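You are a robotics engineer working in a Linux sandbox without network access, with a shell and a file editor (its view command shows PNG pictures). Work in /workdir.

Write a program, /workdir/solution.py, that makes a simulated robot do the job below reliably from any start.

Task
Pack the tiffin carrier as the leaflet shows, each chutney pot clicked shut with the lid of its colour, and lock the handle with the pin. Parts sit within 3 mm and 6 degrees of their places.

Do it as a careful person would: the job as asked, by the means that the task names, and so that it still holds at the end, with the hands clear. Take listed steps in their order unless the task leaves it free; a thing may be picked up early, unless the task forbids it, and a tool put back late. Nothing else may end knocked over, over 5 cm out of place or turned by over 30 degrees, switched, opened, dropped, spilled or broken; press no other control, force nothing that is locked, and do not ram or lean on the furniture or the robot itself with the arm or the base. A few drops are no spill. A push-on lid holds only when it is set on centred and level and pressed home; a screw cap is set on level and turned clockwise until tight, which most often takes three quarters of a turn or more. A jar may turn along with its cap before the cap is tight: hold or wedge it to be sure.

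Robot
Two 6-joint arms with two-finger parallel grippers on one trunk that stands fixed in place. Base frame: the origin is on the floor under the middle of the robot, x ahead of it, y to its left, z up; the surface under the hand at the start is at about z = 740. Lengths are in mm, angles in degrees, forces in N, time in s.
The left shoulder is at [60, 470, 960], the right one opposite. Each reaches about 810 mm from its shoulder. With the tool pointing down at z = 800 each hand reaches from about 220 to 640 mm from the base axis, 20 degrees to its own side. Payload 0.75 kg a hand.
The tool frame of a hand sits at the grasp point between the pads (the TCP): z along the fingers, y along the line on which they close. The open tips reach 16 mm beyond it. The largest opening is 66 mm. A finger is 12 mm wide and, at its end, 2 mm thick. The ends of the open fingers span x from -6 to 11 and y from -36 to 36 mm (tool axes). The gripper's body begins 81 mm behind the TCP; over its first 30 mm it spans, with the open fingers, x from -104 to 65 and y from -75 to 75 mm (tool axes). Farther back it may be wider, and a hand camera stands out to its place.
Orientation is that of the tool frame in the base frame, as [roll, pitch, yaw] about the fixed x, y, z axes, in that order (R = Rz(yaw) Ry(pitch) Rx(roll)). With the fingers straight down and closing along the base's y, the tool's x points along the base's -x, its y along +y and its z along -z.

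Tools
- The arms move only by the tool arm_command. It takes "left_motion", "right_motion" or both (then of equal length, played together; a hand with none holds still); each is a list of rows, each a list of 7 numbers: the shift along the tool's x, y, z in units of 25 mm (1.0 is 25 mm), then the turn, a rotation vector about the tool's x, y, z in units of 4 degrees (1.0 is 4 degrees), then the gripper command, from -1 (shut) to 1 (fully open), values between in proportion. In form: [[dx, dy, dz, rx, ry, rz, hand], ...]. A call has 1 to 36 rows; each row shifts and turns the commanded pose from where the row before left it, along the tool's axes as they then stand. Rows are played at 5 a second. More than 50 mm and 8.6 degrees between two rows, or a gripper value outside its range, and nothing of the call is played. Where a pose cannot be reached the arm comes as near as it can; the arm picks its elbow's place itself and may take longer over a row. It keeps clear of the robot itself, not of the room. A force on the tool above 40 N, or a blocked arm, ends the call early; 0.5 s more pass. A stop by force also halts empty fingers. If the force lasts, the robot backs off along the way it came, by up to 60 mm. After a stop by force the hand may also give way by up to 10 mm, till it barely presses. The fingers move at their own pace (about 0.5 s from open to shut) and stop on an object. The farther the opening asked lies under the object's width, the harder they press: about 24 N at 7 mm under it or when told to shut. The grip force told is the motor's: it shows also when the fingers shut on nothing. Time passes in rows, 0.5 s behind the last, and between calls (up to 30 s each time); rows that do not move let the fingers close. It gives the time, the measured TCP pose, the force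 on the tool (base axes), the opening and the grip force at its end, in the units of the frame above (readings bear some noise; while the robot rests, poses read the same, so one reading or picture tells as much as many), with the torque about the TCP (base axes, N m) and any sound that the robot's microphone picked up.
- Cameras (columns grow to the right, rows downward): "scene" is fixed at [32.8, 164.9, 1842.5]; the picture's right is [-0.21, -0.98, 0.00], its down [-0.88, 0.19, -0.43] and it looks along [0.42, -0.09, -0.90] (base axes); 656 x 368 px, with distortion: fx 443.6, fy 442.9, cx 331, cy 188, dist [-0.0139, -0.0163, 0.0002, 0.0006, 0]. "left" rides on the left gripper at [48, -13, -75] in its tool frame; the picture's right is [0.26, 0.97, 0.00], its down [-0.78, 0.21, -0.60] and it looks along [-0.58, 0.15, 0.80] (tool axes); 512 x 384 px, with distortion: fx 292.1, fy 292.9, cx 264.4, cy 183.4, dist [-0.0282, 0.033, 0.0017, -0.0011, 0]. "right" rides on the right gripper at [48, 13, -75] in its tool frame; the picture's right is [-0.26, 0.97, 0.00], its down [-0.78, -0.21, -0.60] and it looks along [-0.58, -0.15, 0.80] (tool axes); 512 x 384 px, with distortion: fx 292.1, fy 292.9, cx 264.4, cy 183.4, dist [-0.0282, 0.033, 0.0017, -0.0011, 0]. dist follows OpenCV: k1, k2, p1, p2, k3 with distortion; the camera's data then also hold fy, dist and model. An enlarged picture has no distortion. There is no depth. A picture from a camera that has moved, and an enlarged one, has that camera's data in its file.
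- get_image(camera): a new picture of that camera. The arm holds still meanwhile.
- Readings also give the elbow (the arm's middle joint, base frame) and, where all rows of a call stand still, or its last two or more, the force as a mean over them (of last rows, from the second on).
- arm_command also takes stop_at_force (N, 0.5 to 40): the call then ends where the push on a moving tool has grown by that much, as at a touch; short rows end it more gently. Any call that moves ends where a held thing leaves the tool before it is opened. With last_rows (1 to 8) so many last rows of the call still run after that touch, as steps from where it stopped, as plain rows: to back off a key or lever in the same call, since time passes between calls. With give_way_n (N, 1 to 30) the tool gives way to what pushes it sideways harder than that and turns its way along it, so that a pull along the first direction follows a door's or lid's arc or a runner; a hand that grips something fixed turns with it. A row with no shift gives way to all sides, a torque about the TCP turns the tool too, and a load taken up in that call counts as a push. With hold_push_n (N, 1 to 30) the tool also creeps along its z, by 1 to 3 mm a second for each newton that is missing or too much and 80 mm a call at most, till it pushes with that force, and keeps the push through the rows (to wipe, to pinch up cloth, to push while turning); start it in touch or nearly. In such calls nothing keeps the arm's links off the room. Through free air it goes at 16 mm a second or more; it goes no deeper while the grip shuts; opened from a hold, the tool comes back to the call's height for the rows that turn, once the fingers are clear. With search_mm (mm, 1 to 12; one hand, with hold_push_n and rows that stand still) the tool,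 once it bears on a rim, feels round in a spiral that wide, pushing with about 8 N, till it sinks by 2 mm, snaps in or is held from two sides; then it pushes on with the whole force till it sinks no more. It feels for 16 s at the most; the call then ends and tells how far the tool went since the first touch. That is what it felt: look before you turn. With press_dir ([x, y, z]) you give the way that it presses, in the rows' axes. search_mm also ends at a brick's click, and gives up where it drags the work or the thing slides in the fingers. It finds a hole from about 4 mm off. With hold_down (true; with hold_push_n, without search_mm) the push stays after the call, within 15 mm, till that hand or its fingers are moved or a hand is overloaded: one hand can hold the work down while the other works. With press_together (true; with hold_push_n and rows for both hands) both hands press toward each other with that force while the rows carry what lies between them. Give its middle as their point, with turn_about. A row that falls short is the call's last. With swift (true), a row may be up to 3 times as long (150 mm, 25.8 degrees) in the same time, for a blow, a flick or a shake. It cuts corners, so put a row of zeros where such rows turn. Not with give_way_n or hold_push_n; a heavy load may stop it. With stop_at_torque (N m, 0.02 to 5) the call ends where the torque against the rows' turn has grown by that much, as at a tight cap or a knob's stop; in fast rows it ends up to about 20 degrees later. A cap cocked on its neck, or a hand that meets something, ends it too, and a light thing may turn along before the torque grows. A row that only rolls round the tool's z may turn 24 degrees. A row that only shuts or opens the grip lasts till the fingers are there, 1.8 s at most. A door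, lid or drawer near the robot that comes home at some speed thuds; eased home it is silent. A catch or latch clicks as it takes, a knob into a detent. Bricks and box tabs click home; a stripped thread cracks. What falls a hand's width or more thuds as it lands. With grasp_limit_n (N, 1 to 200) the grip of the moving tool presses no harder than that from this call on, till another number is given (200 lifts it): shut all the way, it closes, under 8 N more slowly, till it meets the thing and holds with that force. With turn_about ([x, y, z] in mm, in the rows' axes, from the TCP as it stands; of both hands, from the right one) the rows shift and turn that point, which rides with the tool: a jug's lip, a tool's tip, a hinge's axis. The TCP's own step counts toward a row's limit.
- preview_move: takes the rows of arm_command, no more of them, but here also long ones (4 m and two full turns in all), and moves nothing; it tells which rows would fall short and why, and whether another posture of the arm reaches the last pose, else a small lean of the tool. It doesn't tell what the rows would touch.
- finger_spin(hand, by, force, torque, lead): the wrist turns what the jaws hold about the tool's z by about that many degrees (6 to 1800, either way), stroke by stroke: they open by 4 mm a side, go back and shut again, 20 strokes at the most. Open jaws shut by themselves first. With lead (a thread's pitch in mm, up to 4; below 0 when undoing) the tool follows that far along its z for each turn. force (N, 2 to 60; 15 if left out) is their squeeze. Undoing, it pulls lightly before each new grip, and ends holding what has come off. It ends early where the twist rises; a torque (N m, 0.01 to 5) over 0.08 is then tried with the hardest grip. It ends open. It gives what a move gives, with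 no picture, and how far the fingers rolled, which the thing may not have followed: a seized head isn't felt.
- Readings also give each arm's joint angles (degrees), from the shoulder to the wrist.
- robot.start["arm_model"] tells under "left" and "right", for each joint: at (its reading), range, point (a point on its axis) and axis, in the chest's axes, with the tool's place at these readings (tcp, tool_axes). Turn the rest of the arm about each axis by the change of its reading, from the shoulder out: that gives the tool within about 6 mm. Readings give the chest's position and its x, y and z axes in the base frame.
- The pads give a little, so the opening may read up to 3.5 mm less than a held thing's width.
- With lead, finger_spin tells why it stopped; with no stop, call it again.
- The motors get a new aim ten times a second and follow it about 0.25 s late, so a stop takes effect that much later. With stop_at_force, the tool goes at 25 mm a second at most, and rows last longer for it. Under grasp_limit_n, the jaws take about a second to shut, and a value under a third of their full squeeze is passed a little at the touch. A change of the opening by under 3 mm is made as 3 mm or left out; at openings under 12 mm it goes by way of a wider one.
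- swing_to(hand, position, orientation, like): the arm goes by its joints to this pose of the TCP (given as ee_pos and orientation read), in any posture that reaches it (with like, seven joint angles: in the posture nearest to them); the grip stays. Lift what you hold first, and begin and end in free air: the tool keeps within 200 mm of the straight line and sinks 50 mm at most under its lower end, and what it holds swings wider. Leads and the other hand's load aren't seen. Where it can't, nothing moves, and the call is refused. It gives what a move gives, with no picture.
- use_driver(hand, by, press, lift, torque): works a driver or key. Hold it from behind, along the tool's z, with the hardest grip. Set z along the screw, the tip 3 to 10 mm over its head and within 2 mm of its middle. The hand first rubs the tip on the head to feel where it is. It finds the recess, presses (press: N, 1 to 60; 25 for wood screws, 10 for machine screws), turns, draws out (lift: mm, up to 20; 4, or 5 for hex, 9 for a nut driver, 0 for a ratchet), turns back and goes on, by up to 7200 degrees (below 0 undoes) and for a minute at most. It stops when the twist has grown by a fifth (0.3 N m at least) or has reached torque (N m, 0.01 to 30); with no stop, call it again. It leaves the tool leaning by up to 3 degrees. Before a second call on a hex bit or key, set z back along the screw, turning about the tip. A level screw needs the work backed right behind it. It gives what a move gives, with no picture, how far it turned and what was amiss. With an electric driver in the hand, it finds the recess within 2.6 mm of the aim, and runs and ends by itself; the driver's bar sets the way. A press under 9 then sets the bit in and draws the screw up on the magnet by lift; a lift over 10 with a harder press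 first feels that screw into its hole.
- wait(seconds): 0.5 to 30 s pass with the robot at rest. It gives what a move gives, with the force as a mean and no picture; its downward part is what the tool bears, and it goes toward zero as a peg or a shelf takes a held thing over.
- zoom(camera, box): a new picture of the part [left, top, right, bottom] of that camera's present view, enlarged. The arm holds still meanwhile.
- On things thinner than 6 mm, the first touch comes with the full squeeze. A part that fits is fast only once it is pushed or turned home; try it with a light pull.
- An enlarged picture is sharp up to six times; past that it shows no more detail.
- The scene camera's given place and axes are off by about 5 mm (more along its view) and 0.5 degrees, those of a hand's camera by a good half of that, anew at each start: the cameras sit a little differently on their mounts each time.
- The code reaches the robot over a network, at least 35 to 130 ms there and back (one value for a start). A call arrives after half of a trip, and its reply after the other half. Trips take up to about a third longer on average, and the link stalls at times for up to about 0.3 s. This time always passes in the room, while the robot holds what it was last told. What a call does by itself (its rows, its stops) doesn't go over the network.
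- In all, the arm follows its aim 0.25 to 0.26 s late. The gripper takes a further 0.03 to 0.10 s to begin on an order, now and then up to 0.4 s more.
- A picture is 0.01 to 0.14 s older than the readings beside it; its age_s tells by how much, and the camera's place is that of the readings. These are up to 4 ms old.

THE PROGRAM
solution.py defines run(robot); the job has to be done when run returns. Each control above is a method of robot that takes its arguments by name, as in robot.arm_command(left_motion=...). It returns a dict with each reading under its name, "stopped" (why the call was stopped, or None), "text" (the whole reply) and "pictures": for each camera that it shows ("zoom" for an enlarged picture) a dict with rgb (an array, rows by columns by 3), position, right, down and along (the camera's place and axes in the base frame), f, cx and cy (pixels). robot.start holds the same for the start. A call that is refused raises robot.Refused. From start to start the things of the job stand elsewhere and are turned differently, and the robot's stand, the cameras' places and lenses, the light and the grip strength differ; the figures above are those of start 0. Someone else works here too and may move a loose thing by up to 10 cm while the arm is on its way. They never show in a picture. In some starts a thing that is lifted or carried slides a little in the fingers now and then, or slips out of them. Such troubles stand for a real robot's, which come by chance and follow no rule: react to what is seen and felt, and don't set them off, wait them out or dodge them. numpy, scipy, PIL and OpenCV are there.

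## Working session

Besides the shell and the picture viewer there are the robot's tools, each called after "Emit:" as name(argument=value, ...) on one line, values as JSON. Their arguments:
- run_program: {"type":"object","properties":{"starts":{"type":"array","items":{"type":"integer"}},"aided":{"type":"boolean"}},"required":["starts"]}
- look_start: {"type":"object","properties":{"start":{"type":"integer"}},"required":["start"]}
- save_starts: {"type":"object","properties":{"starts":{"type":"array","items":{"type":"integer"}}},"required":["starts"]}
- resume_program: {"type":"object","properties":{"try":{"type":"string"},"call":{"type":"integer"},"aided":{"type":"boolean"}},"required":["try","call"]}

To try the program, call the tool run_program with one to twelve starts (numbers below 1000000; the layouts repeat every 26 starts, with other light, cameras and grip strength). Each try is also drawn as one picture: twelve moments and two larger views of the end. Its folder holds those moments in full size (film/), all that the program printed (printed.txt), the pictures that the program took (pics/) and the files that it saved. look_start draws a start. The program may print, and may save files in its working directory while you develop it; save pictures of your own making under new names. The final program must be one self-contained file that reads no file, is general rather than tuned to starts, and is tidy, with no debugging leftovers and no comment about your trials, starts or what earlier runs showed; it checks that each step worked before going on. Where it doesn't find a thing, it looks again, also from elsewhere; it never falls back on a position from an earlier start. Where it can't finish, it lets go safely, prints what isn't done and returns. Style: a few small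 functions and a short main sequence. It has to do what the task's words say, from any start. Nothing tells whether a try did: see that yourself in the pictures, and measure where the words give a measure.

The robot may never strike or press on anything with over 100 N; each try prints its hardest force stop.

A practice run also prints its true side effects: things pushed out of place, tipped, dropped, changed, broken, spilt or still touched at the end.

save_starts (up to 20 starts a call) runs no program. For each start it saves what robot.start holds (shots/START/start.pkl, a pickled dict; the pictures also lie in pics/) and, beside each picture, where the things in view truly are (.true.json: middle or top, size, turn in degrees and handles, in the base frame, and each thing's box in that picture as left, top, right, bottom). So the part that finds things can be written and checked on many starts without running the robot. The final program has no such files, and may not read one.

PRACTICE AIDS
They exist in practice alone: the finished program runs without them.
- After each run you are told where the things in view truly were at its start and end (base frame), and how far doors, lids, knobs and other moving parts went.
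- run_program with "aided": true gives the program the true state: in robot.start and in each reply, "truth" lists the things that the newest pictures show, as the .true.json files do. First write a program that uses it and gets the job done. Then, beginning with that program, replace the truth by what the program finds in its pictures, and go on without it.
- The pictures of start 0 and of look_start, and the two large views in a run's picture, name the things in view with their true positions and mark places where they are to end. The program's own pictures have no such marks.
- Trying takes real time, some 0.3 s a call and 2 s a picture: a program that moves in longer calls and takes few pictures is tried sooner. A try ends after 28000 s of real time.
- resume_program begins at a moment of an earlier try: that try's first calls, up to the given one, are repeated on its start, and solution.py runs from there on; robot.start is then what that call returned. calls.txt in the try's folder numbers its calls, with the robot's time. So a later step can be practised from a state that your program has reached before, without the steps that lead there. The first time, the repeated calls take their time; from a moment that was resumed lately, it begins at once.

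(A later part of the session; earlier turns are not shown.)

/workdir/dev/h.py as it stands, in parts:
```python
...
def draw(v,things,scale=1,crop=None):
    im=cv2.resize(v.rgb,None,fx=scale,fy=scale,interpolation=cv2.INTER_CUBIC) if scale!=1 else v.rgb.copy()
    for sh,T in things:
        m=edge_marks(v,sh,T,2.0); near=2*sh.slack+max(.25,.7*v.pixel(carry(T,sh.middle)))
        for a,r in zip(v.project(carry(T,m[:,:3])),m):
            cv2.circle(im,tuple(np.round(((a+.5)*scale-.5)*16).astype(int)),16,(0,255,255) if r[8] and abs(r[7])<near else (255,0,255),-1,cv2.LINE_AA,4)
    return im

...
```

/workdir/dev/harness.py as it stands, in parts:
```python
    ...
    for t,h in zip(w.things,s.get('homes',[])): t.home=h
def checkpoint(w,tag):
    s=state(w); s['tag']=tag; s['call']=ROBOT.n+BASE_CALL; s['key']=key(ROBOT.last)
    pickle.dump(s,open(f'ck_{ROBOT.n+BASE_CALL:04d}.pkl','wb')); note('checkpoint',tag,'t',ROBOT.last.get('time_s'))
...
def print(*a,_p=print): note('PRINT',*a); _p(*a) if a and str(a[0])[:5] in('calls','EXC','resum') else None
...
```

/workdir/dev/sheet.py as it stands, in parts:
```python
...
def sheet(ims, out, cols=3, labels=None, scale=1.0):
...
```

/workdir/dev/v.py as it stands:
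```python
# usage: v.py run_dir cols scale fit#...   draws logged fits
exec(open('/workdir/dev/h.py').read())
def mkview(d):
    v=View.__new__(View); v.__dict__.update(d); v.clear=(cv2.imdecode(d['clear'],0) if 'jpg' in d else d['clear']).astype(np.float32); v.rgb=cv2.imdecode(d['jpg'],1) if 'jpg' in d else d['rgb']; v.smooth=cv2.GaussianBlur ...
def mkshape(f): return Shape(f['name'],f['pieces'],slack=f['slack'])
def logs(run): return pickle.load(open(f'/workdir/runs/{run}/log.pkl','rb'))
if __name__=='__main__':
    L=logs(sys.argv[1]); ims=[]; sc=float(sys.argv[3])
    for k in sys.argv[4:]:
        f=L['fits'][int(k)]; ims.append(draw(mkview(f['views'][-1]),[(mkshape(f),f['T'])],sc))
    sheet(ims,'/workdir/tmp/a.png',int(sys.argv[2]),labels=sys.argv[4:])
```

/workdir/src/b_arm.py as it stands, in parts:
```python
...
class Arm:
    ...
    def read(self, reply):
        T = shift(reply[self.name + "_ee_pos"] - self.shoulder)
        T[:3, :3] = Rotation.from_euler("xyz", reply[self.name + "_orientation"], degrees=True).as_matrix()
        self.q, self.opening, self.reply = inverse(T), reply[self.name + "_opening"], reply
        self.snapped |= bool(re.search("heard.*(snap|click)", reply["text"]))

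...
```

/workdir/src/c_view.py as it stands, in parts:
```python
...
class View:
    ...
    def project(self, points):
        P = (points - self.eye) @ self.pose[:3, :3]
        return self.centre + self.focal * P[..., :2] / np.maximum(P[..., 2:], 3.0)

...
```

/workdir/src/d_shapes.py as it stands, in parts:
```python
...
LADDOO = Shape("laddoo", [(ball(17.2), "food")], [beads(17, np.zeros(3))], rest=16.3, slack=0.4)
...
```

```bash
cd /workdir && cat > dev/n.py <<'E'
# usage: n.py run from to [regex]: notes with runs of fits collapsed to the best
import sys,re
a,b=int(sys.argv[2]),int(sys.argv[3]); pat=sys.argv[4] if len(sys.argv)>4 else '.'; out=[]
for l in open(f'/workdir/runs/{sys.argv[1]}/notes.txt'):
    m=re.match(r'\[(\d+)\]',l)
    if not m or not a<=int(m[1])<=b or 'checkpoint' in l or 'jaws 66' in l: continue
    f=re.match(r'(\[\d+\])\s+fit#\d+ (.*?) (\d\.\d\d) ',l); l=re.sub(r' +',' ',l.strip()).replace('; the commanded pose is now the measured one','')
    if f and out and out[-1][0]==f.group(1,2):
        out[-1][3]+=1
        if f[3]>out[-1][1]: out[-1][1:3]=f[3],l
    else: out.append([f and f.group(1,2),f and f[3],l,1])
for _,_,l,n in out:
    if re.search(pat,l): print(l[:170]+(f' x{n}' if n>1 else ''))
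E
for s in 0 2 3 6 7 8 9; do echo "== $s"; python3 dev/n.py 023_start$s 0 1200 'SEEN laddoo' | sed 's/SEEN laddoo//' | cut -c1-100; done; python3 dev/n.py 023_start3 865 895; python3 dev/n.py 023_start9 955 972
```

```text
== 0
[748]  [ 1.3 1.9 -0.5] [-0. 0.1 0. ] 0.76 misfit 0.86 [([-21.0, -22.0, 110.0], '', 0)]
[804]  [ 0.4 -1.6 -1. ] [-0. 0.1 -0. ] 0.61 misfit 0.62 [([-23.0, 26.0, 110.0], '', 0)]
[882]  [-1.4 0.1 0. ] [-0. 0. 0.] 0.58 misfit 0.54 [([28.0, -24.0, 110.0], '', 127)]
[939]  [-0.4 -0.1 -0.1] [ 0. -0. -0.] 0.64 misfit 0.17 [([28.0, 27.0, 110.0], '', 0)]
== 2
[840]  [ 1. 1.5 -0.9] [ 0. 0.1 -0. ] 0.74 misfit 0.69 [([-22.0, -24.0, 110.0], '', 0)]
[894]  [-0.6 -0.1 -0.9] [-0.1 0. 0. ] 0.62 misfit 0.27 [([-22.0, 25.0, 110.0], '', 0)]
[958]  [ 1.9 -2.3 -0.6] [ 0. -0. 0.] 0.61 misfit 1.15 [([29.0, -28.0, 110.0], '', 0)]
[1004]  [-0.9 2.5 0.1] [ 0. 0. -0.] 0.62 misfit 1.03 [([24.0, -24.0, 110.0], '', 0)]
[1067]  [ 0.2 1.2 -0.4] [-0. 0. -0.] 0.59 misfit 0.48 [([26.0, 26.0, 110.0], '', 0)]
== 3
[797]  [ 0.1 -0.2 -0.1] [0. 0. 0.] 0.48 misfit 0.08 [([-26.0, -29.0, 110.0], '', 0)]
[843]  [ 0.9 1. -1. ] [0. 0. 0.] 0.70 misfit 0.51 [([-23.0, -24.0, 110.0], '', 0)]
[955]  [-0.6 0.3 -0.5] [ 0. -0. -0.] 0.67 misfit 0.26 [([-23.0, 27.0, 110.0], '', 0)]
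[1047]  [ 2.1 -1.3 -0.6] [-0. 0. -0.] 0.64 misfit 0.94 [([29.0, -26.0, 110.0], '', 0)]
[1081]  [-1.6 -0.9 -0.3] [-0. 0. -0.] 0.68 misfit 0.68 [([26.0, 25.0, 110.0], '', 0)]
== 6
[785]  [ 0.9 -0.1 0.5] [0. 0. 0.1] 0.55 misfit 0.35 [([-19.0, -23.0, 110.0], '', 0)]
[806]  [2.8 1.5 0.1] [ 0.2 -0. -0.2] 0.53 misfit 1.21 [([-19.0, -23.0, 110.0], '', 0)]
[827]  [ 3.5 2.3 -0.8] [ 0.6 0.2 -0.3] 0.55 misfit 1.62 [([-19.0, -23.0, 110.0], '', 0)]
[848]  [ 2.2 1.3 -0.7] [0. 0. 0.] 0.64 misfit 0.98 [([-19.0, -23.0, 110.0], '', 0)]
[904]  [ 0.4 -0.2 0.3] [ 0. 0. -0.2] 0.48 misfit 0.18 [([-25.0, 27.0, 110.0], '', 0)]
== 7
[697]  [ 0.5 0.2 -0.8] [-0. 0. 0.] 0.70 misfit 0.22 [([-25.0, -26.0, 110.0], '', 0)]
[756]  [-1.3 0.5 -0.4] [ 0. -0. -0.] 0.62 misfit 0.53 [([-27.0, 24.0, 110.0], '', 0)]
[815]  [ 0.8 0.1 -0.2] [-0. -0. -0.] 0.59 misfit 0.31 [([25.0, -26.0, 110.0], '', 0)]
[869]  [ 0.4 -0.4 -0.6] [ 0. -0. -0.] 0.68 misfit 0.23 [([24.0, 25.0, 110.0], '', 0)]
== 8
[679]  [ 0.4 0.7 -1.6] [ 0. -0.1 0. ] 0.91 misfit 0.45 [([-25.0, -25.0, 110.0], '', 0)]
[718]  [ 1. -2.2 -1.6] [-0. -0. 0.] 0.94 misfit 0.93 [([-25.0, 24.0, 110.0], '', 0)]
[747]  [-0.5 0.9 -0.4] [ 0. -0. -0.] 0.71 misfit 0.42 [([26.0, -23.0, 110.0], '', 0)]
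[804]  [-0.8 0.3 -2. ] [-0. 0. -0.] 0.82 misfit 0.57 [([26.0, 28.0, 110.0], '', 0)]
== 9
[788]  [ 0.3 -0.6 -0.5] [-0. -0. -0.] 0.59 misfit 0.25 [([-24.0, -26.0, 110.0], '', 0)]
[846]  [ 0.9 -0.9 -1.4] [0. 0. 0.] 0.79 misfit 0.48 [([-23.0, 25.0, 110.0], '', 0)]
[904]  [-0.3 -0.4 -0.6] [ 0. 0. -0.3] 0.48 misfit 0.18 [([30.0, -29.0, 110.0], '', 0)]
[953]  [ 0.2 -0.6 -0.9] [-0. -0. -0.] 0.76 misfit 0.25 [([26.0, -26.0, 110.0], '', 0)]
[1046]  [ 1. -0.2 -0.5] [0. 0. 0.] 0.59 misfit 0.40 [([28.0, 25.0, 110.0], '', 0)]
[868] fit#402 laddoo 1.00 [-0.1 -0. 1.5] [0. 0. 0.]
[868] PLAN laddoo left 0.35 l-10 t0 d4 [296.5 21.5 757.3] -> [454.5 155.4 850.8]
[873] fit#403 laddoo 1.00 [-0.1 0.3 0.5] [0. 0. 0.]
[878] fit#404 laddoo 1.00 [ 0.1 0.3 -0.1] [0. 0. 0.]
[883] jaws 0.00 -> 32.90 F 3.50 miss [ 1.6 -0.2 -1.2] [ 0.9 0.7 -3.5]
[885] PRINT the left arm stopped: stopped in row 4 (left hand): the held thing left the tool
[894] FOUND laddoo [295. 21.9 756.7] [([293.0, 19.0, 756.0], 0), ([504.0, 152.0, 850.0], 0), ([505.0, -211.0, 764.0], 0), ([637.0, -263.0, 756.0], 0)]
[960] fit#417 laddoo 1.00 [ 0.4 -0.2 0.4] [0. 0. 0.]
[964] fit#418 laddoo 1.00 [ 0.1 -0.2 -0.1] [0. 0. 0.]
[968] jaws 0.00 -> 32.90 F 2.90 miss [-0.2 -0.4 0.9] [ 0.3 -0.2 1.7]
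[971] PRINT the right arm stopped: stopped in row 3 (right hand): the held thing left the tool
```

```bash
cd /workdir && cat > dev/t36.py <<'E'
exec(open('/workdir/dev/v.py').read().split('\nif __name__')[0])
import re
def cases(name='laddoo',runs=None):
    for r in runs or sorted(glob.glob('/workdir/runs/023_*')):
        L=logs(r.split('/')[-1])
        for l in L['notes']:
            m=re.match(r'\[(\d+)\] SEEN '+name+r'.*\[\(\[(.*?)\]',l)
            if m:
                f=[f for f in L['fits'] if f['n']==int(m[1]) and f['name']==name][-1]; yield r[-2:].strip('t')+':'+m[1],f,eval(m[2])
if __name__=='__main__':
    ims=[];lb=[]
    for k,f,tr in cases():
        if k in '0:748 0:882 2:958 3:797 3:1047 6:785 6:904 9:904 8:718 7:815'.split():
            v=mkview(f['views'][0]); u=v.project(f['T'][None,:3,3])[0].astype(int); ims.append(draw(v,[(LADDOO,f['T'])],3)[3*u[1]-150:3*u[1]+150,3*u[0]-150:3*u[0]+150]); lb.append(k)
    sheet(ims,'/workdir/tmp/a.png',5,labels=lb)
E
python3 dev/t36.py
```

```text
(no output)
```

View /workdir/tmp/a.png

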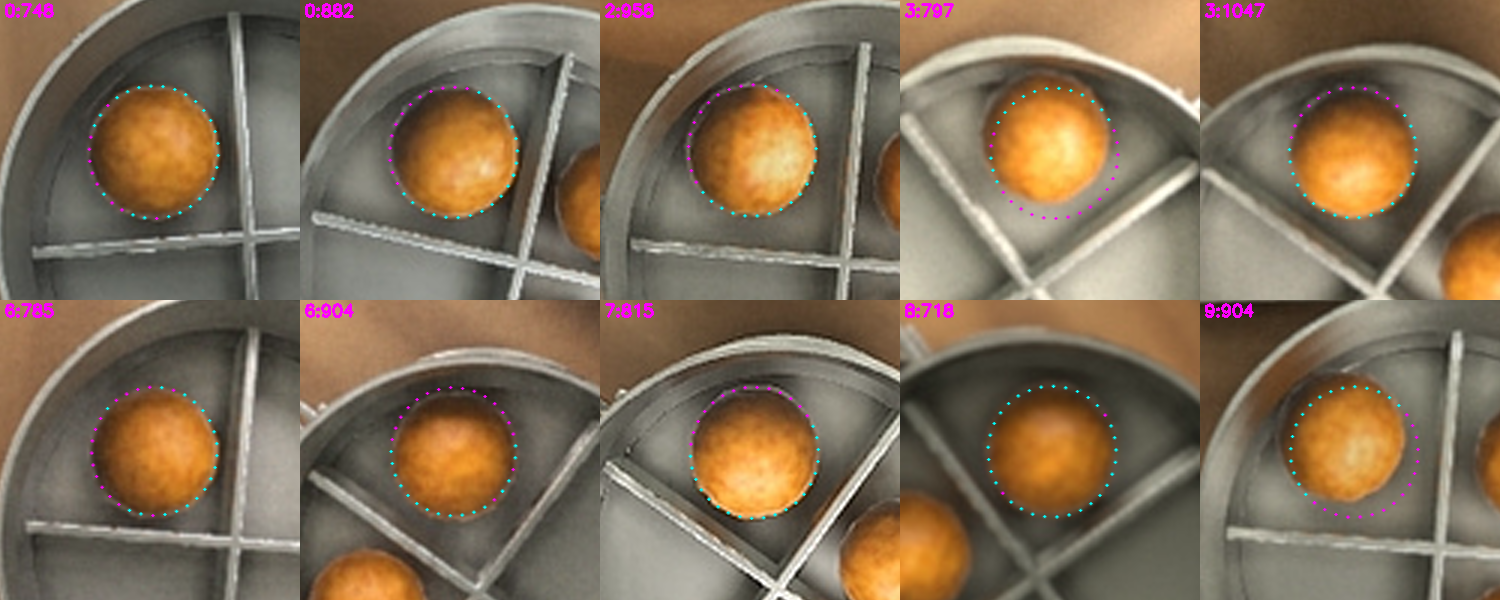

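```bash
cd /workdir && ls && wc -l src/*.py && cat src/a_geo.py src/b_arm.py
```

```text
__pycache__
bak
dev
pics
runs
shots
solution.py
src
start0
tmp
  105 src/a_geo.py
  182 src/b_arm.py
  107 src/c_view.py
  130 src/d_shapes.py
  156 src/e_fit.py
  139 src/f_world.py
  277 src/g_plan.py
  172 src/h_look.py
  198 src/i_hand.py
  146 src/j_job.py
 1612 total
"""Packs the tiffin carrier as its leaflet shows and locks the handle with the pin.

Both arms first calibrate themselves on their own pictures. Every part is then found by fitting
its outline, taken with a grip planned for clearance, measured in the hand, set down and checked.
Lengths are in mm; a pose is a 4 x 4 matrix in the base frame.
"""
import copy
import functools
import itertools
import re

import cv2
import numpy as np
from scipy import ndimage
from scipy.optimize import linear_sum_assignment
from scipy.spatial import ConvexHull, cKDTree
from scipy.spatial.transform import Rotation

X, Y, Z = np.eye(3)
TABLE = 740.0


class Trouble(Exception):
    """A step went wrong in a way that another attempt may mend."""


# ---------------------------------------------------------------- geometry

def unit(v):
    v = np.asarray(v, float)
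    return v / (np.linalg.norm(v, axis=-1, keepdims=True) + 1e-12)


def shift(p):
    T = np.eye(4)
    T[:3, 3] = p
    return T


def turn(degrees):
    """The pose that turns by a rotation vector."""
    T = np.eye(4)
    T[:3, :3] = cv2.Rodrigues(np.radians(np.asarray(degrees, float)))[0]
    return T


def frame(p, z, x):
    """The pose at p with this z axis and its x axis as near to x as can be."""
    z = unit(z)
    y = unit(np.cross(z, x))
    T = shift(p)
    T[:3, :3] = np.column_stack([np.cross(y, z), y, z])
    return T


def inv(T):
    return np.linalg.inv(T)


def carry(T, points):
    return np.asarray(points, float) @ T[:3, :3].T + T[:3, 3]


def twist(T):
    """The rotation vector of a pose, in degrees."""
    return np.degrees(cv2.Rodrigues(np.ascontiguousarray(T[:3, :3]))[0].ravel())


def yaw_of(T):
    return np.degrees(np.arctan2(T[1, 0], T[0, 0]))


def upright(p, yaw=0.0):
    return shift(p) @ turn(Z * yaw)


def spun(T, degrees):
    """The pose turned about its own origin, by a rotation vector in the base's axes."""
    return shift(T[:3, 3]) @ turn(degrees) @ shift(-T[:3, 3]) @ T


def blend(A, B, k):
    T = A @ turn(k * twist(inv(A) @ B))
    T[:3, 3] = A[:3, 3] + k * (B[:3, 3] - A[:3, 3])
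    return T


def between(A, B, mm, degrees):
    """Poses on the straight way from A to B, B included, in steps no longer than given."""
    n = int(max(np.linalg.norm(B[:3, 3] - A[:3, 3]) / mm, np.linalg.norm(twist(inv(A) @ B)) / degrees)) + 1
    return [blend(A, B, k / n) for k in range(1, n + 1)]


def solve(residuals, x, sigma, scales, trust=0.25):
    """Robust Gauss-Newton steps from x, one for each scale, with a prior of this sigma about zero."""
    free = np.flatnonzero(sigma)
    x = np.array(x, float)
    for scale in scales:
        r = residuals(x)
        J = np.array([residuals(x + 1e-3 * step) - r for step in np.diag(sigma)[free]]).T * 1e3
        w = trust / (scale * (1 + (r / scale) ** 2)) ** 2
        H = J.T @ (J * w[:, None]) + np.eye(len(free))
        x[free] -= sigma[free] * np.linalg.solve(H, J.T @ (w * r) + x[free] / sigma[free])
    return x


# ---------------------------------------------------------------- arms

UPPER_ARM, FOREARM, HAND = np.array([59.55, 0.0, 300.0]), 300.0, 199.7
JOINT_LOW = np.array([-120.0, -80.0, 24.0, -125.0, 14.0, -168.0])
JOINT_HIGH = np.array([120.0, 67.0, 168.0, 125.0, 121.0, 168.0])
DITHER = np.array([0.5, 1.2, -0.7, 0.7, 0.7, 0.7])
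FADING = np.vstack([np.linspace([1.4] * 6, [0.4, 0.4, 0.1, 0.4, 0.4, 1], 14), np.linspace(1.0, 0.5, 5)[:, None] * np.eye(6)[5]])
FRICTION = np.array([0.1, 0.85, 0.35, 0.2, 0.3, 0.2])
STIFFNESS = np.array([1.2, 4.3, 3.5, 0.45, 1.0, 0.1])
FLEX = 0.2
WIDEST = 66.0


def forward(q):
    """The tool's pose relative to the shoulder at these joint angles."""
    return (turn(Z * q[0]) @ turn(Y * q[1]) @ shift(UPPER_ARM) @ turn(Y * q[2]) @ shift(Z * FOREARM)
            @ turn(Z * q[3]) @ turn(Y * q[4]) @ turn(Z * q[5]) @ shift(Z * HAND))


def inverse(T):
    """The elbow-up joint angles for a tool pose relative to the shoulder; NaN where out of reach."""
    w = T[:3, 3] - HAND * T[:3, 2]
    upper, crank = np.linalg.norm(UPPER_ARM), np.arctan2(UPPER_ARM[0], UPPER_ARM[2])
    cos = (w @ w - upper ** 2 - FOREARM ** 2) / (2 * upper * FOREARM)
    if abs(cos) > 1:
        return np.full(6, np.nan)
    bend = np.arccos(cos)
    lift = np.arctan2(np.hypot(w[0], w[1]), w[2]) - np.arctan2(FOREARM * np.sin(bend), upper + FOREARM * cos)
    q = np.degrees([np.arctan2(w[1], w[0]), lift - crank, bend + crank])
    M = (turn(Z * q[0]) @ turn(Y * (q[1] + q[2]))).T @ T
    wrist = [np.arctan2(M[1, 2], M[0, 2]), np.arccos(np.clip(M[2, 2], -1, 1)), np.arctan2(M[2, 1], -M[2, 0])]
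    return np.r_[q, np.degrees(wrist)]


def sag(q):
    """By how much gravity bends each soft joint beyond its command; FLEX times that more goes unread."""
    upper, fore = np.sin(np.radians([q[1] + 11, q[1] + q[2]]))
    return np.array([0.0, 0.7 * upper + 0.7 * fore, 0.45 * fore, 0.0, 0.0, 0.0])


class Arm:
    """One arm with its calibration: joint offsets, camera mount, shoulder pose and focal length."""

    SIGMA = np.array([1, .7, .7, 2.5, 2.5, 2.5, .4, .4, .4, 3, 3, 4, .5, .5, 4, 4, 3, .003])

    def __init__(self, robot, name):
        self.robot, self.name = robot, name
        self.side = 1.0 if name == "left" else -1.0
        self.shoulder = np.array([60.0, 470.0 * self.side, 960.0])
        self.mount = frame([48, -13 * self.side, -75], [-0.58, 0.155 * self.side, 0.80], [0.259 * self.side, 0.966, 0])
        self.calibration, self.snapped = np.zeros(len(self.SIGMA)), False
        self.read(robot.start)
        self.wish, self.command, self.bias = self.q.copy(), self.q - sag(self.q), np.zeros(6)
        self.jaws, self.way, self.load, self.plan, self.hold = WIDEST, [], None, None, None

    def read(self, reply):
        T = shift(reply[self.name + "_ee_pos"] - self.shoulder)
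        T[:3, :3] = Rotation.from_euler("xyz", reply[self.name + "_orientation"], degrees=True).as_matrix()
        self.q, self.opening, self.reply = inverse(T), reply[self.name + "_opening"], reply
        self.snapped |= bool(re.search("heard.*(snap|click)", reply["text"]))

    def base(self):
        return shift(self.shoulder + self.calibration[14:17]) @ turn([*self.calibration[12:14], 0])

    def tool(self, q=None):
        """Where the tool truly is at these joint readings, by default the present ones."""
        q = self.q if q is None else q
        return self.base() @ forward(q + self.calibration[:6] + FLEX * sag(q))

    def lens(self):
        """The camera's pose in the tool's frame."""
        return shift(self.calibration[9:12]) @ self.mount @ turn(self.calibration[6:9])

    def joints(self, T, spare=0.0):
        """The joint readings at which the tool is truly at T, or None if it cannot get there."""
        q = inverse(inv(self.base()) @ T) - self.calibration[:6]
        q -= FLEX * sag(q)
        return q if np.all((q > JOINT_LOW + spare) & (q < JOINT_HIGH - spare)) else None

    def toward(self, T):
        """The joint readings for T, or, where that is just out of reach, for T leaning a little outward."""
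        axis = unit(np.cross(T[:3, 2], T[:3, 3] - self.shoulder))
        for degrees in np.arange(0, 5, 0.25):
            if (q := self.joints(spun(T, degrees * axis), -1.0)) is not None:
                return q
        raise Trouble(f"the {self.name} arm cannot reach")

    def pressing(self, q, newtons):
        """The joint readings to aim at, so that a tool that is held up at q presses straight down."""
        levers = np.array([(forward(q + step) - forward(q))[2, 3] for step in np.eye(6)]) / np.radians(1000)
        return q - newtons * levers / STIFFNESS

    def mirrored(self, q):
        return np.array(q, float) * [self.side, 1, 1, self.side, 1, self.side]

    def send(self, commands, **options):
        """Plays these joint commands as rows; a call that ends early raises Trouble."""
        for start in range(0, len(commands), 36):
            part = commands[start:start + 36]
            poses = [forward(q) for q in [self.command] + part]
            steps = [inv(A) @ B for A, B in zip(poses, poses[1:])]
            rows = [[*map(float, S[:3, 3] / 25), *map(float, twist(S) / 4), 2 * self.jaws / WIDEST - 1] for S in steps]
            try:
                self.read(self.robot.arm_command(**{self.name + "_motion": rows}, **options))
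                self.command, why = part[-1], self.reply["stopped"]
            except self.robot.Refused as refusal:
                why = refusal
            if why is not None:
                self.command, self.wish = self.q - sag(self.q), self.q.copy()
                self.resync()
                raise Trouble(f"the {self.name} arm stopped: {why}")

    def resync(self):
        """Sets the robot's commanded pose anew, so that it and the one kept here agree."""
        T = forward(self.command)
        like = np.insert(self.mirrored(self.command) * [-1, 1, 1, -1, 1, -1], 2, 0.0)
        try:
            self.read(self.robot.swing_to(
                hand=self.name, position=(T[:3, 3] + self.shoulder).tolist(), like=like.tolist(),
                orientation=Rotation.from_matrix(T[:3, :3]).as_euler("xyz", degrees=True).tolist()))
        except self.robot.Refused:
            pass

    def follow(self, path, dither=0.0):
        """Passes through these joint readings, a row each. Dither frees the joints from their friction."""
        shakes = DITHER * dither * (-1.0) ** np.arange(len(path))[:, None]
        pushes = FRICTION * np.clip(np.diff([self.wish, *path], axis=0) / 0.1, -1, 1) * (0.4 if np.any(dither) else 1.0)
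        extras = [*(pushes + shakes), 0 if np.any(dither) else pushes[-1], 0]
        self.wish = path[-1]
        self.send([q - sag(q) + self.bias + extra for q, extra in zip([*path, path[-1], path[-1]], extras)])

    def travel(self, *stops, mm=32.0):
        """Moves by the joints through these readings, gently at both ends."""
        fine = np.vstack([np.linspace(a, b, int(abs(a - b).max() / 3) + 2) for a, b in zip([self.wish, *stops], stops)])
        steps = [inv(forward(a)) @ forward(b) for a, b in zip(fine, fine[1:])]
        run = np.r_[0, np.cumsum([max(np.linalg.norm(S[:3, 3]) / mm, np.linalg.norm(twist(S)) / 6.5) for S in steps])]
        n = int(run[-1]) + 3
        at = np.cumsum(np.minimum(np.minimum(np.arange(1, n + 1), np.arange(n, 0, -1)), 2.5))
        self.follow(list(np.column_stack([np.interp(at / at[-1] * run[-1], run, angles) for angles in fine.T])))

    def line(self, *stops, mm=10.0, dither=1.0):
        """Moves the tool straight through these poses; with dither it ends by letting that die away."""
        path = [self.toward(P) for A, B in zip([self.tool(self.wish), *stops], stops) for P in between(A, B, mm, 3.0)]
        if abs(np.diff([self.wish] + path, axis=0)).max() > 30:
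            raise Trouble(f"the {self.name} arm cannot go straight there")
        fading = FADING if dither else FADING[:0]
        self.follow(path + [path[-1]] * len(fading), dither * np.vstack([np.ones((len(path), 6)), fading]))

    def miss(self):
        """From where the tool is to where it should be."""
        return self.tool(self.wish)[:3, 3] - self.tool()[:3, 3]

    def settle(self, T, within=0.7, height=2.5):
        """Brings the tool to T in free air, this near across and in height, and learns the joints' bias."""
        least = np.inf
        for attempt in range(8):
            self.line(T)
            least = min(least, np.linalg.norm(self.miss()))
            if np.linalg.norm(self.miss() / [within, within, height]) < 1 + 0.1 * attempt:
                return
            if least > 7 and attempt >= 2:
                self.bias = np.zeros(6)
                raise Trouble(f"something is in the {self.name} hand's way")
            self.bias = np.clip(self.bias + np.clip(self.wish - self.q, -0.6, 0.6) / (2 + attempt / 2), -1, 1)

    def press(self, newtons):
        """Pushes straight down on what the tool touches, and eases off again."""
        shares = (0.1, 0.2, 0.4, 0.6, 0.8, 0.9, 1, 1, 1, 0.6, 0.3, 0)
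        self.send([self.pressing(self.q, k * newtons) - sag(self.q) + self.bias for k in shares])
        self.wish = self.q.copy()

    def holding(self):
        return self.load is not None and self.opening > 0.5 * self.plan.grip.width

    def set_jaws(self, opening, force=200.0):
        self.jaws = float(np.clip(opening, 0, WIDEST))
        self.send([self.command] * 2, grasp_limit_n=force)

    def look(self, box=(0, 0, 512, 384)):
        reply = self.robot.zoom(camera=self.name, box=[int(edge) for edge in box])
        return View(self, reply["pictures"]["zoom"])
```

```bash
cd /workdir && cat src/c_view.py src/d_shapes.py
```

```text
# ---------------------------------------------------------------- pictures

def finger_corners(opening):
    """The corners of each finger's hull, in the tool's frame."""
    rings = [(16.5, -4.5, 8.5, 0, 2), (-29, -22, 23, 4, 22), (-47, -28, 28, 7, 27), (-57, -22, 22, 8, 27)]
    return [np.array([[x, side * (opening / 2 + y), z] for z, x0, x1, y0, y1 in rings for x in (x0, x1) for y in (y0, y1)])
            for side in (1, -1)]


class View:
    """A picture of a hand camera, with the arm's readings at that moment."""

    def __init__(self, arm, picture):
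        self.arm, self.q, self.rgb = arm, arm.q.copy(), picture["rgb"]
        self.f, self.centre = picture["f"], np.array([picture["cx"], picture["cy"]])
        self.smooth = cv2.GaussianBlur(self.rgb.astype(np.float32), (0, 0), 0.7)
        self.clear = np.ones(self.rgb.shape[:2], np.float32)
        self.place()
        for corners in finger_corners(arm.opening):
            self.cover(carry(arm.tool(), corners), 1.5)

    def place(self):
        """Works out where the camera was, by the arm's present calibration."""
        self.pose = self.arm.tool(self.q) @ self.arm.lens()
        self.eye, self.focal = self.pose[:3, 3], self.f * (1 + self.arm.calibration[17])

    def project(self, points):
        P = (points - self.eye) @ self.pose[:3, :3]
        return self.centre + self.focal * P[..., :2] / np.maximum(P[..., 2:], 3.0)

    def pixel(self, point):
        """The size of a pixel at this point."""
        return max((point - self.eye) @ self.pose[:3, 2], 3.0) / self.focal

    def shadow(self, points, margin):
        """1 in the part of the picture that a convex body takes up, 0 elsewhere."""
        pad = margin * np.vstack([np.eye(3), -np.eye(3)])
        hull = cv2.convexHull(self.project((points[:, None] + pad).reshape(-1, 3)).astype(np.int32))
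        return cv2.fillConvexPoly(np.zeros_like(self.clear), hull, 1.0)

    def cover(self, points, margin):
        self.clear = self.clear * (1 - self.shadow(points, margin))

    def through(self, points):
        """The view through an opening with these corners."""
        view = copy.copy(self)
        view.clear = self.clear * self.shadow(points, 0.0)
        return view

    def sample(self, uv):
        """Colours at these pixels, and whether each is in the picture and not hidden."""
        flat = uv.reshape(-1, uv.shape[-2], 2).astype(np.float32)
        colours, clear = (cv2.remap(image, flat, None, cv2.INTER_LINEAR) for image in (self.smooth, self.clear))
        return colours.reshape(uv.shape[:-1] + (3,)), clear.reshape(uv.shape[:-1]) > 0.99


def match_features(views):
    """Pairs of like features in two views: both views' numbers and both normalised image points."""
    sift = cv2.SIFT_create(900, contrastThreshold=0.015, enable_precise_upscale=True)
    found, pairs = [], []
    for view in views:
        mask = cv2.erode(view.clear, np.ones((15, 15))).astype(np.uint8)
        keys, marks = sift.detectAndCompute(cv2.cvtColor(view.rgb, cv2.COLOR_RGB2GRAY), mask)
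        if len(keys) > 5:
            rays = (np.array([key.pt for key in keys]) - view.centre) / view.f
            found.append((views.index(view), rays, np.sqrt(marks / marks.sum(1, keepdims=True))))
    for (i, rays_i, marks_i), (j, rays_j, marks_j) in itertools.combinations(found, 2):
        cost = 1 - marks_i @ marks_j.T
        best, two = cost.argmin(1), np.partition(cost, 1, axis=1)
        good = (two[:, 0] < 0.55 * two[:, 1]) & (cost.argmin(0)[best] == np.arange(len(best)))
        if good.sum() >= 5:
            pairs.append(np.column_stack([np.tile([i, j], (good.sum(), 1)), rays_i[good], rays_j[best[good]]]))
    return np.vstack(pairs)


def feature_rays(views, pairs):
    """For both ends of each pair: the camera's rotation, its place and the ray to the feature."""
    poses, zooms = np.array([view.pose for view in views]), np.array([view.focal / view.f for view in views])
    for end in (0, 1):
        k = pairs[:, end].astype(int)
        rays = np.column_stack([pairs[:, 2 + 2 * end:4 + 2 * end] / zooms[k, None], np.ones(len(k))])
        yield poses[k, :3, :3], poses[k, :3, 3], np.einsum("nij,nj->ni", poses[k, :3, :3], rays)


def epipolar_misses(views, pairs):
    """By how many pixels the two rays of each pair miss each other."""
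    (Ra, pa, a), (Rb, pb, b) = feature_rays(views, pairs)
    na, nb = np.cross(pb - pa, a), np.cross(pb - pa, b)
    slopes = np.hstack([np.einsum("nji,nj->ni", Rb, na)[:, :2], np.einsum("nji,nj->ni", Ra, nb)[:, :2]])
    return views[0].f * np.sum(na * b, 1) / np.linalg.norm(slopes, axis=1)


def calibrate(arms, views, misses, scales, more=()):
    """Fits both arms' calibrations, and more unknowns of these sigmas, so that misses(unknowns) vanish."""
    def residuals(x):
        for arm, c in zip(arms, x[:36].reshape(2, 18)):
            arm.calibration = c.copy()
        for view in views:
            view.place()
        return misses(x[36:])

    start = np.concatenate([arm.calibration for arm in arms] + [np.zeros(len(more))])
    x = solve(residuals, start, np.r_[Arm.SIGMA, Arm.SIGMA, more], scales)
    residuals(x)
    return x[36:]


# ---------------------------------------------------------------- the parts' shapes

def disc(radius, z, n=72, x=0.0):
    a = np.arange(n) * 2 * np.pi / n
    return np.column_stack([x + radius * np.cos(a), radius * np.sin(a), np.full(n, float(z))])


def can(radius, z0, z1, n=48):
    return np.vstack([disc(radius, z0, n), disc(radius, z1, n)])


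def rod(radius, x0, x1, z=0.0, n=32):
    return can(radius, x0, x1, n)[:, [2, 0, 1]] + Z * z


def box(xs, ys, zs):
    return np.array(list(itertools.product(xs, ys, zs)), float)


def ball(radius, n=400):
    z, a = np.linspace(-1, 1, n), np.arange(n) * np.pi * (3 - 5 ** 0.5)
    return radius * np.column_stack([np.sqrt(1 - z * z) * np.cos(a), np.sqrt(1 - z * z) * np.sin(a), z])


def span(low, high, step=4.0):
    return np.linspace(low, high, int((high - low) / step) + 2)


def beads(radius, *points):
    """Spheres as rows of x, y, z and radius; bodies to keep clear of are made of them."""
    points = np.vstack(points)
    return np.column_stack([points, np.full(len(points), float(radius))])


def carry_beads(T, body):
    return np.column_stack([carry(T, body[:, :3]), body[:, 3]])


def likeness(colours, cue):
    """From 0 to 1: how much these colours look like a part with this cue, and not like the table."""
    logs = np.log(colours + 4)
    a, b = logs[..., 0] - logs[..., 1], logs[..., 1] - logs[..., 2]
    ramp = lambda v, low, high: np.clip((v - low) / (high - low), 0, 1)
    if cue == "green":
        return ramp(-a, 0.05, 0.3) * ramp(b, -0.02, 0.1)
    if cue == "red":
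        return ramp(1.3 * a - b, 0.15, 0.55)
    if cue == "food":
        return ramp(b - 1.3 * a, 0.08, 0.3) * ramp(a, -0.15, -0.05)
    if cue == "black":
        return ramp(-logs[..., 0], -5.0, -4.3) * ramp(-a - b, -0.6, -0.3)
    if cue == "vivid":
        return ramp(abs(1.3 * a - b), 0.18, 0.32)
    if cue == "paper":
        return ramp(logs[..., 1], 4.6, 4.9) * ramp(-a - b, -0.6, -0.3)
    return ramp(-a - b, -0.6, -0.15)


class Shape:
    """A rigid part as convex pieces, each with the colour cue of its outline ("any": just an edge).

    The first piece's cue and its middle height serve to find the part. body is what a hand must keep clear
    of, rest the height of its origin above the table, period the turn after which it looks the same (0: it
    is round), freedom the sigma of its pose as it lies about, and slack how far its outline may stray.
    """

    def __init__(self, name, pieces, body=(), rest=0.0, period=0, freedom=(8, 8, 5, 0, 0, 0), slack=0.15, rough=None):
        self.name, self.pieces, self.rest, self.period, self.rough = name, pieces, rest, period, rough or self
        self.body, self.freedom, self.slack = np.vstack([np.zeros((0, 4)), *body]), np.array(freedom, float), slack
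        self.corners = np.vstack([points for points, _ in pieces])
        self.middle = (self.corners.min(0) + self.corners.max(0)) / 2
        self.hull = np.vstack([self.corners, self.corners[self.corners[:, 2] < 100] * [1, 1, 0]])
        self.size = float(np.linalg.norm(self.corners - self.middle, axis=1).max())
        self.small = self.size < 45

    def squashed(self, M):
        return Shape(self.name, [(carry(M, points), cue) for points, cue in self.pieces], slack=self.slack)

    def plain(self):
        """The shape as it is seen against steel or paper, where its own steel shows by its edges alone."""
        return Shape(self.name, [(points, "any" if cue == "steel" else cue) for points, cue in self.pieces], slack=self.slack)


RIM, RIM_HEIGHT, TIN_FLOOR, SEAT, PITCH = 61.5, 48.4, 4.0, 6.0, 42.0
LANE, WELL, QUARTER, CAP_HEIGHT, HANDLE_HEIGHT = 31.5, 38.1, 25.0, 20.0, 151.4
POST, POST_TOP, HOLE_HEIGHT = 67.5, 174.3, 159.5
TURNING = (8, 8, 3, 0, 0, 6)

TIN = Shape("tin", [(disc(RIM, RIM_HEIGHT, 96), "steel")]
            + [(box([62 * sx, 75 * sx], [8.5 * sy, 11 * sy], [44]), "steel") for sx in (1, -1) for sy in (1, -1)],
            [beads(1, *(disc(RIM - 1, z, 96) for z in span(12, 47, 8))), beads(3, box([-72, -66, 66, 72], [-9, 9], [37]))],
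            period=180, freedom=TURNING)
RIM_TOP = [(disc(60.85, RIM_HEIGHT, 128), 1.7)] + [
    (box(span(64 * sx, 73 * sx, 2 * sx), [9.75 * sy], [41.1]), 2.4) for sx in (1, -1) for sy in (1, -1)]
INSIDES = [
    Shape("ribbed tin", [(box(span(-46, 46, 3), [y], [17.3]), 2.4) for y in (-15.5, 15.5)],
          [beads(1, box(span(-48, 48), [-15.5, 15.5], [16.3]))]),
    Shape("three-well tin", [(disc(18.1, 12.6, 36, x), 1.8) for x in (-WELL, 0, WELL)],
          [beads(1, *(disc(18, 11.6, 24, x) for x in (-WELL, 0, WELL)))]),
    Shape("quartered tin", [(box(span(-55, 55, 3), [0], [26.5]), 2.4), (box([0], span(-55, 55, 3), [26.5]), 2.4)],
          [beads(1, box(span(-58, 58), [0], [18, 25.5]), box([0], span(-58, 58), [18, 25.5]))])]
TINS = [Shape(inside.name, RIM_TOP + inside.pieces, [TIN.body, inside.body], period=180, freedom=TURNING, rough=TIN)
        for inside in INSIDES]

BASE = Shape("base", [(disc(72, 6, 96), "steel")])
POSTS = Shape("uprights", [(np.vstack([box([s * (POST - 1.25), s * (POST + 1.25)], [-7, 7], [130, 166.3]),
                                       box([s * (POST - 1), s * (POST + 1)], [-2.4, 2.4], [POST_TOP])]), "any") for s in (1, -1)])
CARRIER = Shape("carrier", BASE.pieces + POSTS.pieces,
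                [beads(5, disc(67, 6, 64)), beads(1.3, box([-POST, POST], [-5.7, 0, 5.7], span(10, POST_TOP - 1)))],
                period=180, freedom=TURNING)
LID = Shape("tiffin lid", [(disc(62, 9, 96), "steel"), (can(17.6, 9.8, 19), "black")],
            [beads(3, *(disc(r, 6, 64) for r in (25, 42, 59)), disc(14.5, 16, 16))], freedom=(8, 8, 3, 0, 0, 0))
HANDLE = Shape("handle", [(box([-78, 78], [-14, 14], [2.5]), "steel"),
                          (np.vstack([rod(9, -33.5, 33.5, 44), rod(7.5, -35, 35, 44)]), "black")],
               [beads(2, box(span(-76, 76), [-12, 0, 12], [1])), beads(3, box([-46, 46], [-8, 8], span(4, 44))),
                beads(9, box(span(-36, 36), [0], [44]))], rest=20.6, period=180, freedom=TURNING)
PIN = Shape("pin", [(rod(3, -78, 77), "steel"), (np.vstack([rod(9, -100.5, -81.5), rod(7.5, -102, -80)]), "black")],
            [beads(3, box(span(-78, 77), [0], [0])), beads(9, box(span(-95, -87), [0], [0]))],
            rest=24.2, period=360, freedom=TURNING)
STAND = beads(2, box(span(-90, 90, 6), span(-22, 22, 6), [6]), box([-66, -60, -54, 54, 60, 66], span(-22, 22), [20]))

ROLL = Shape("cheela roll", [(rod(12.8, -34.5, 34.5), "food")],
             [beads(13, box(span(-22, 22), [0], [0])), beads(4, rod(9, -31, 31, n=10))],
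             rest=12.6, period=180, freedom=(8, 8, 5, 0, 6, 8), slack=0.4)
LADDOO = Shape("laddoo", [(ball(17.2), "food")], [beads(17, np.zeros(3))], rest=16.3, slack=0.4)
POTS = {colour: Shape(colour + " pot", [(can(radius, 0.5, 26.7), colour)], [beads(3, can(13, 3, 24, 20), can(13, 10, 17, 20))])
        for colour, radius in (("green", 15.6), ("red", 16.0))}
CAPS = {colour: Shape(colour + " lid", [(can(18.4, 0, 9.5), colour)], [beads(5, disc(13.4, 5, 16), disc(4, 5, 4))])
        for colour in ("green", "red")}
```

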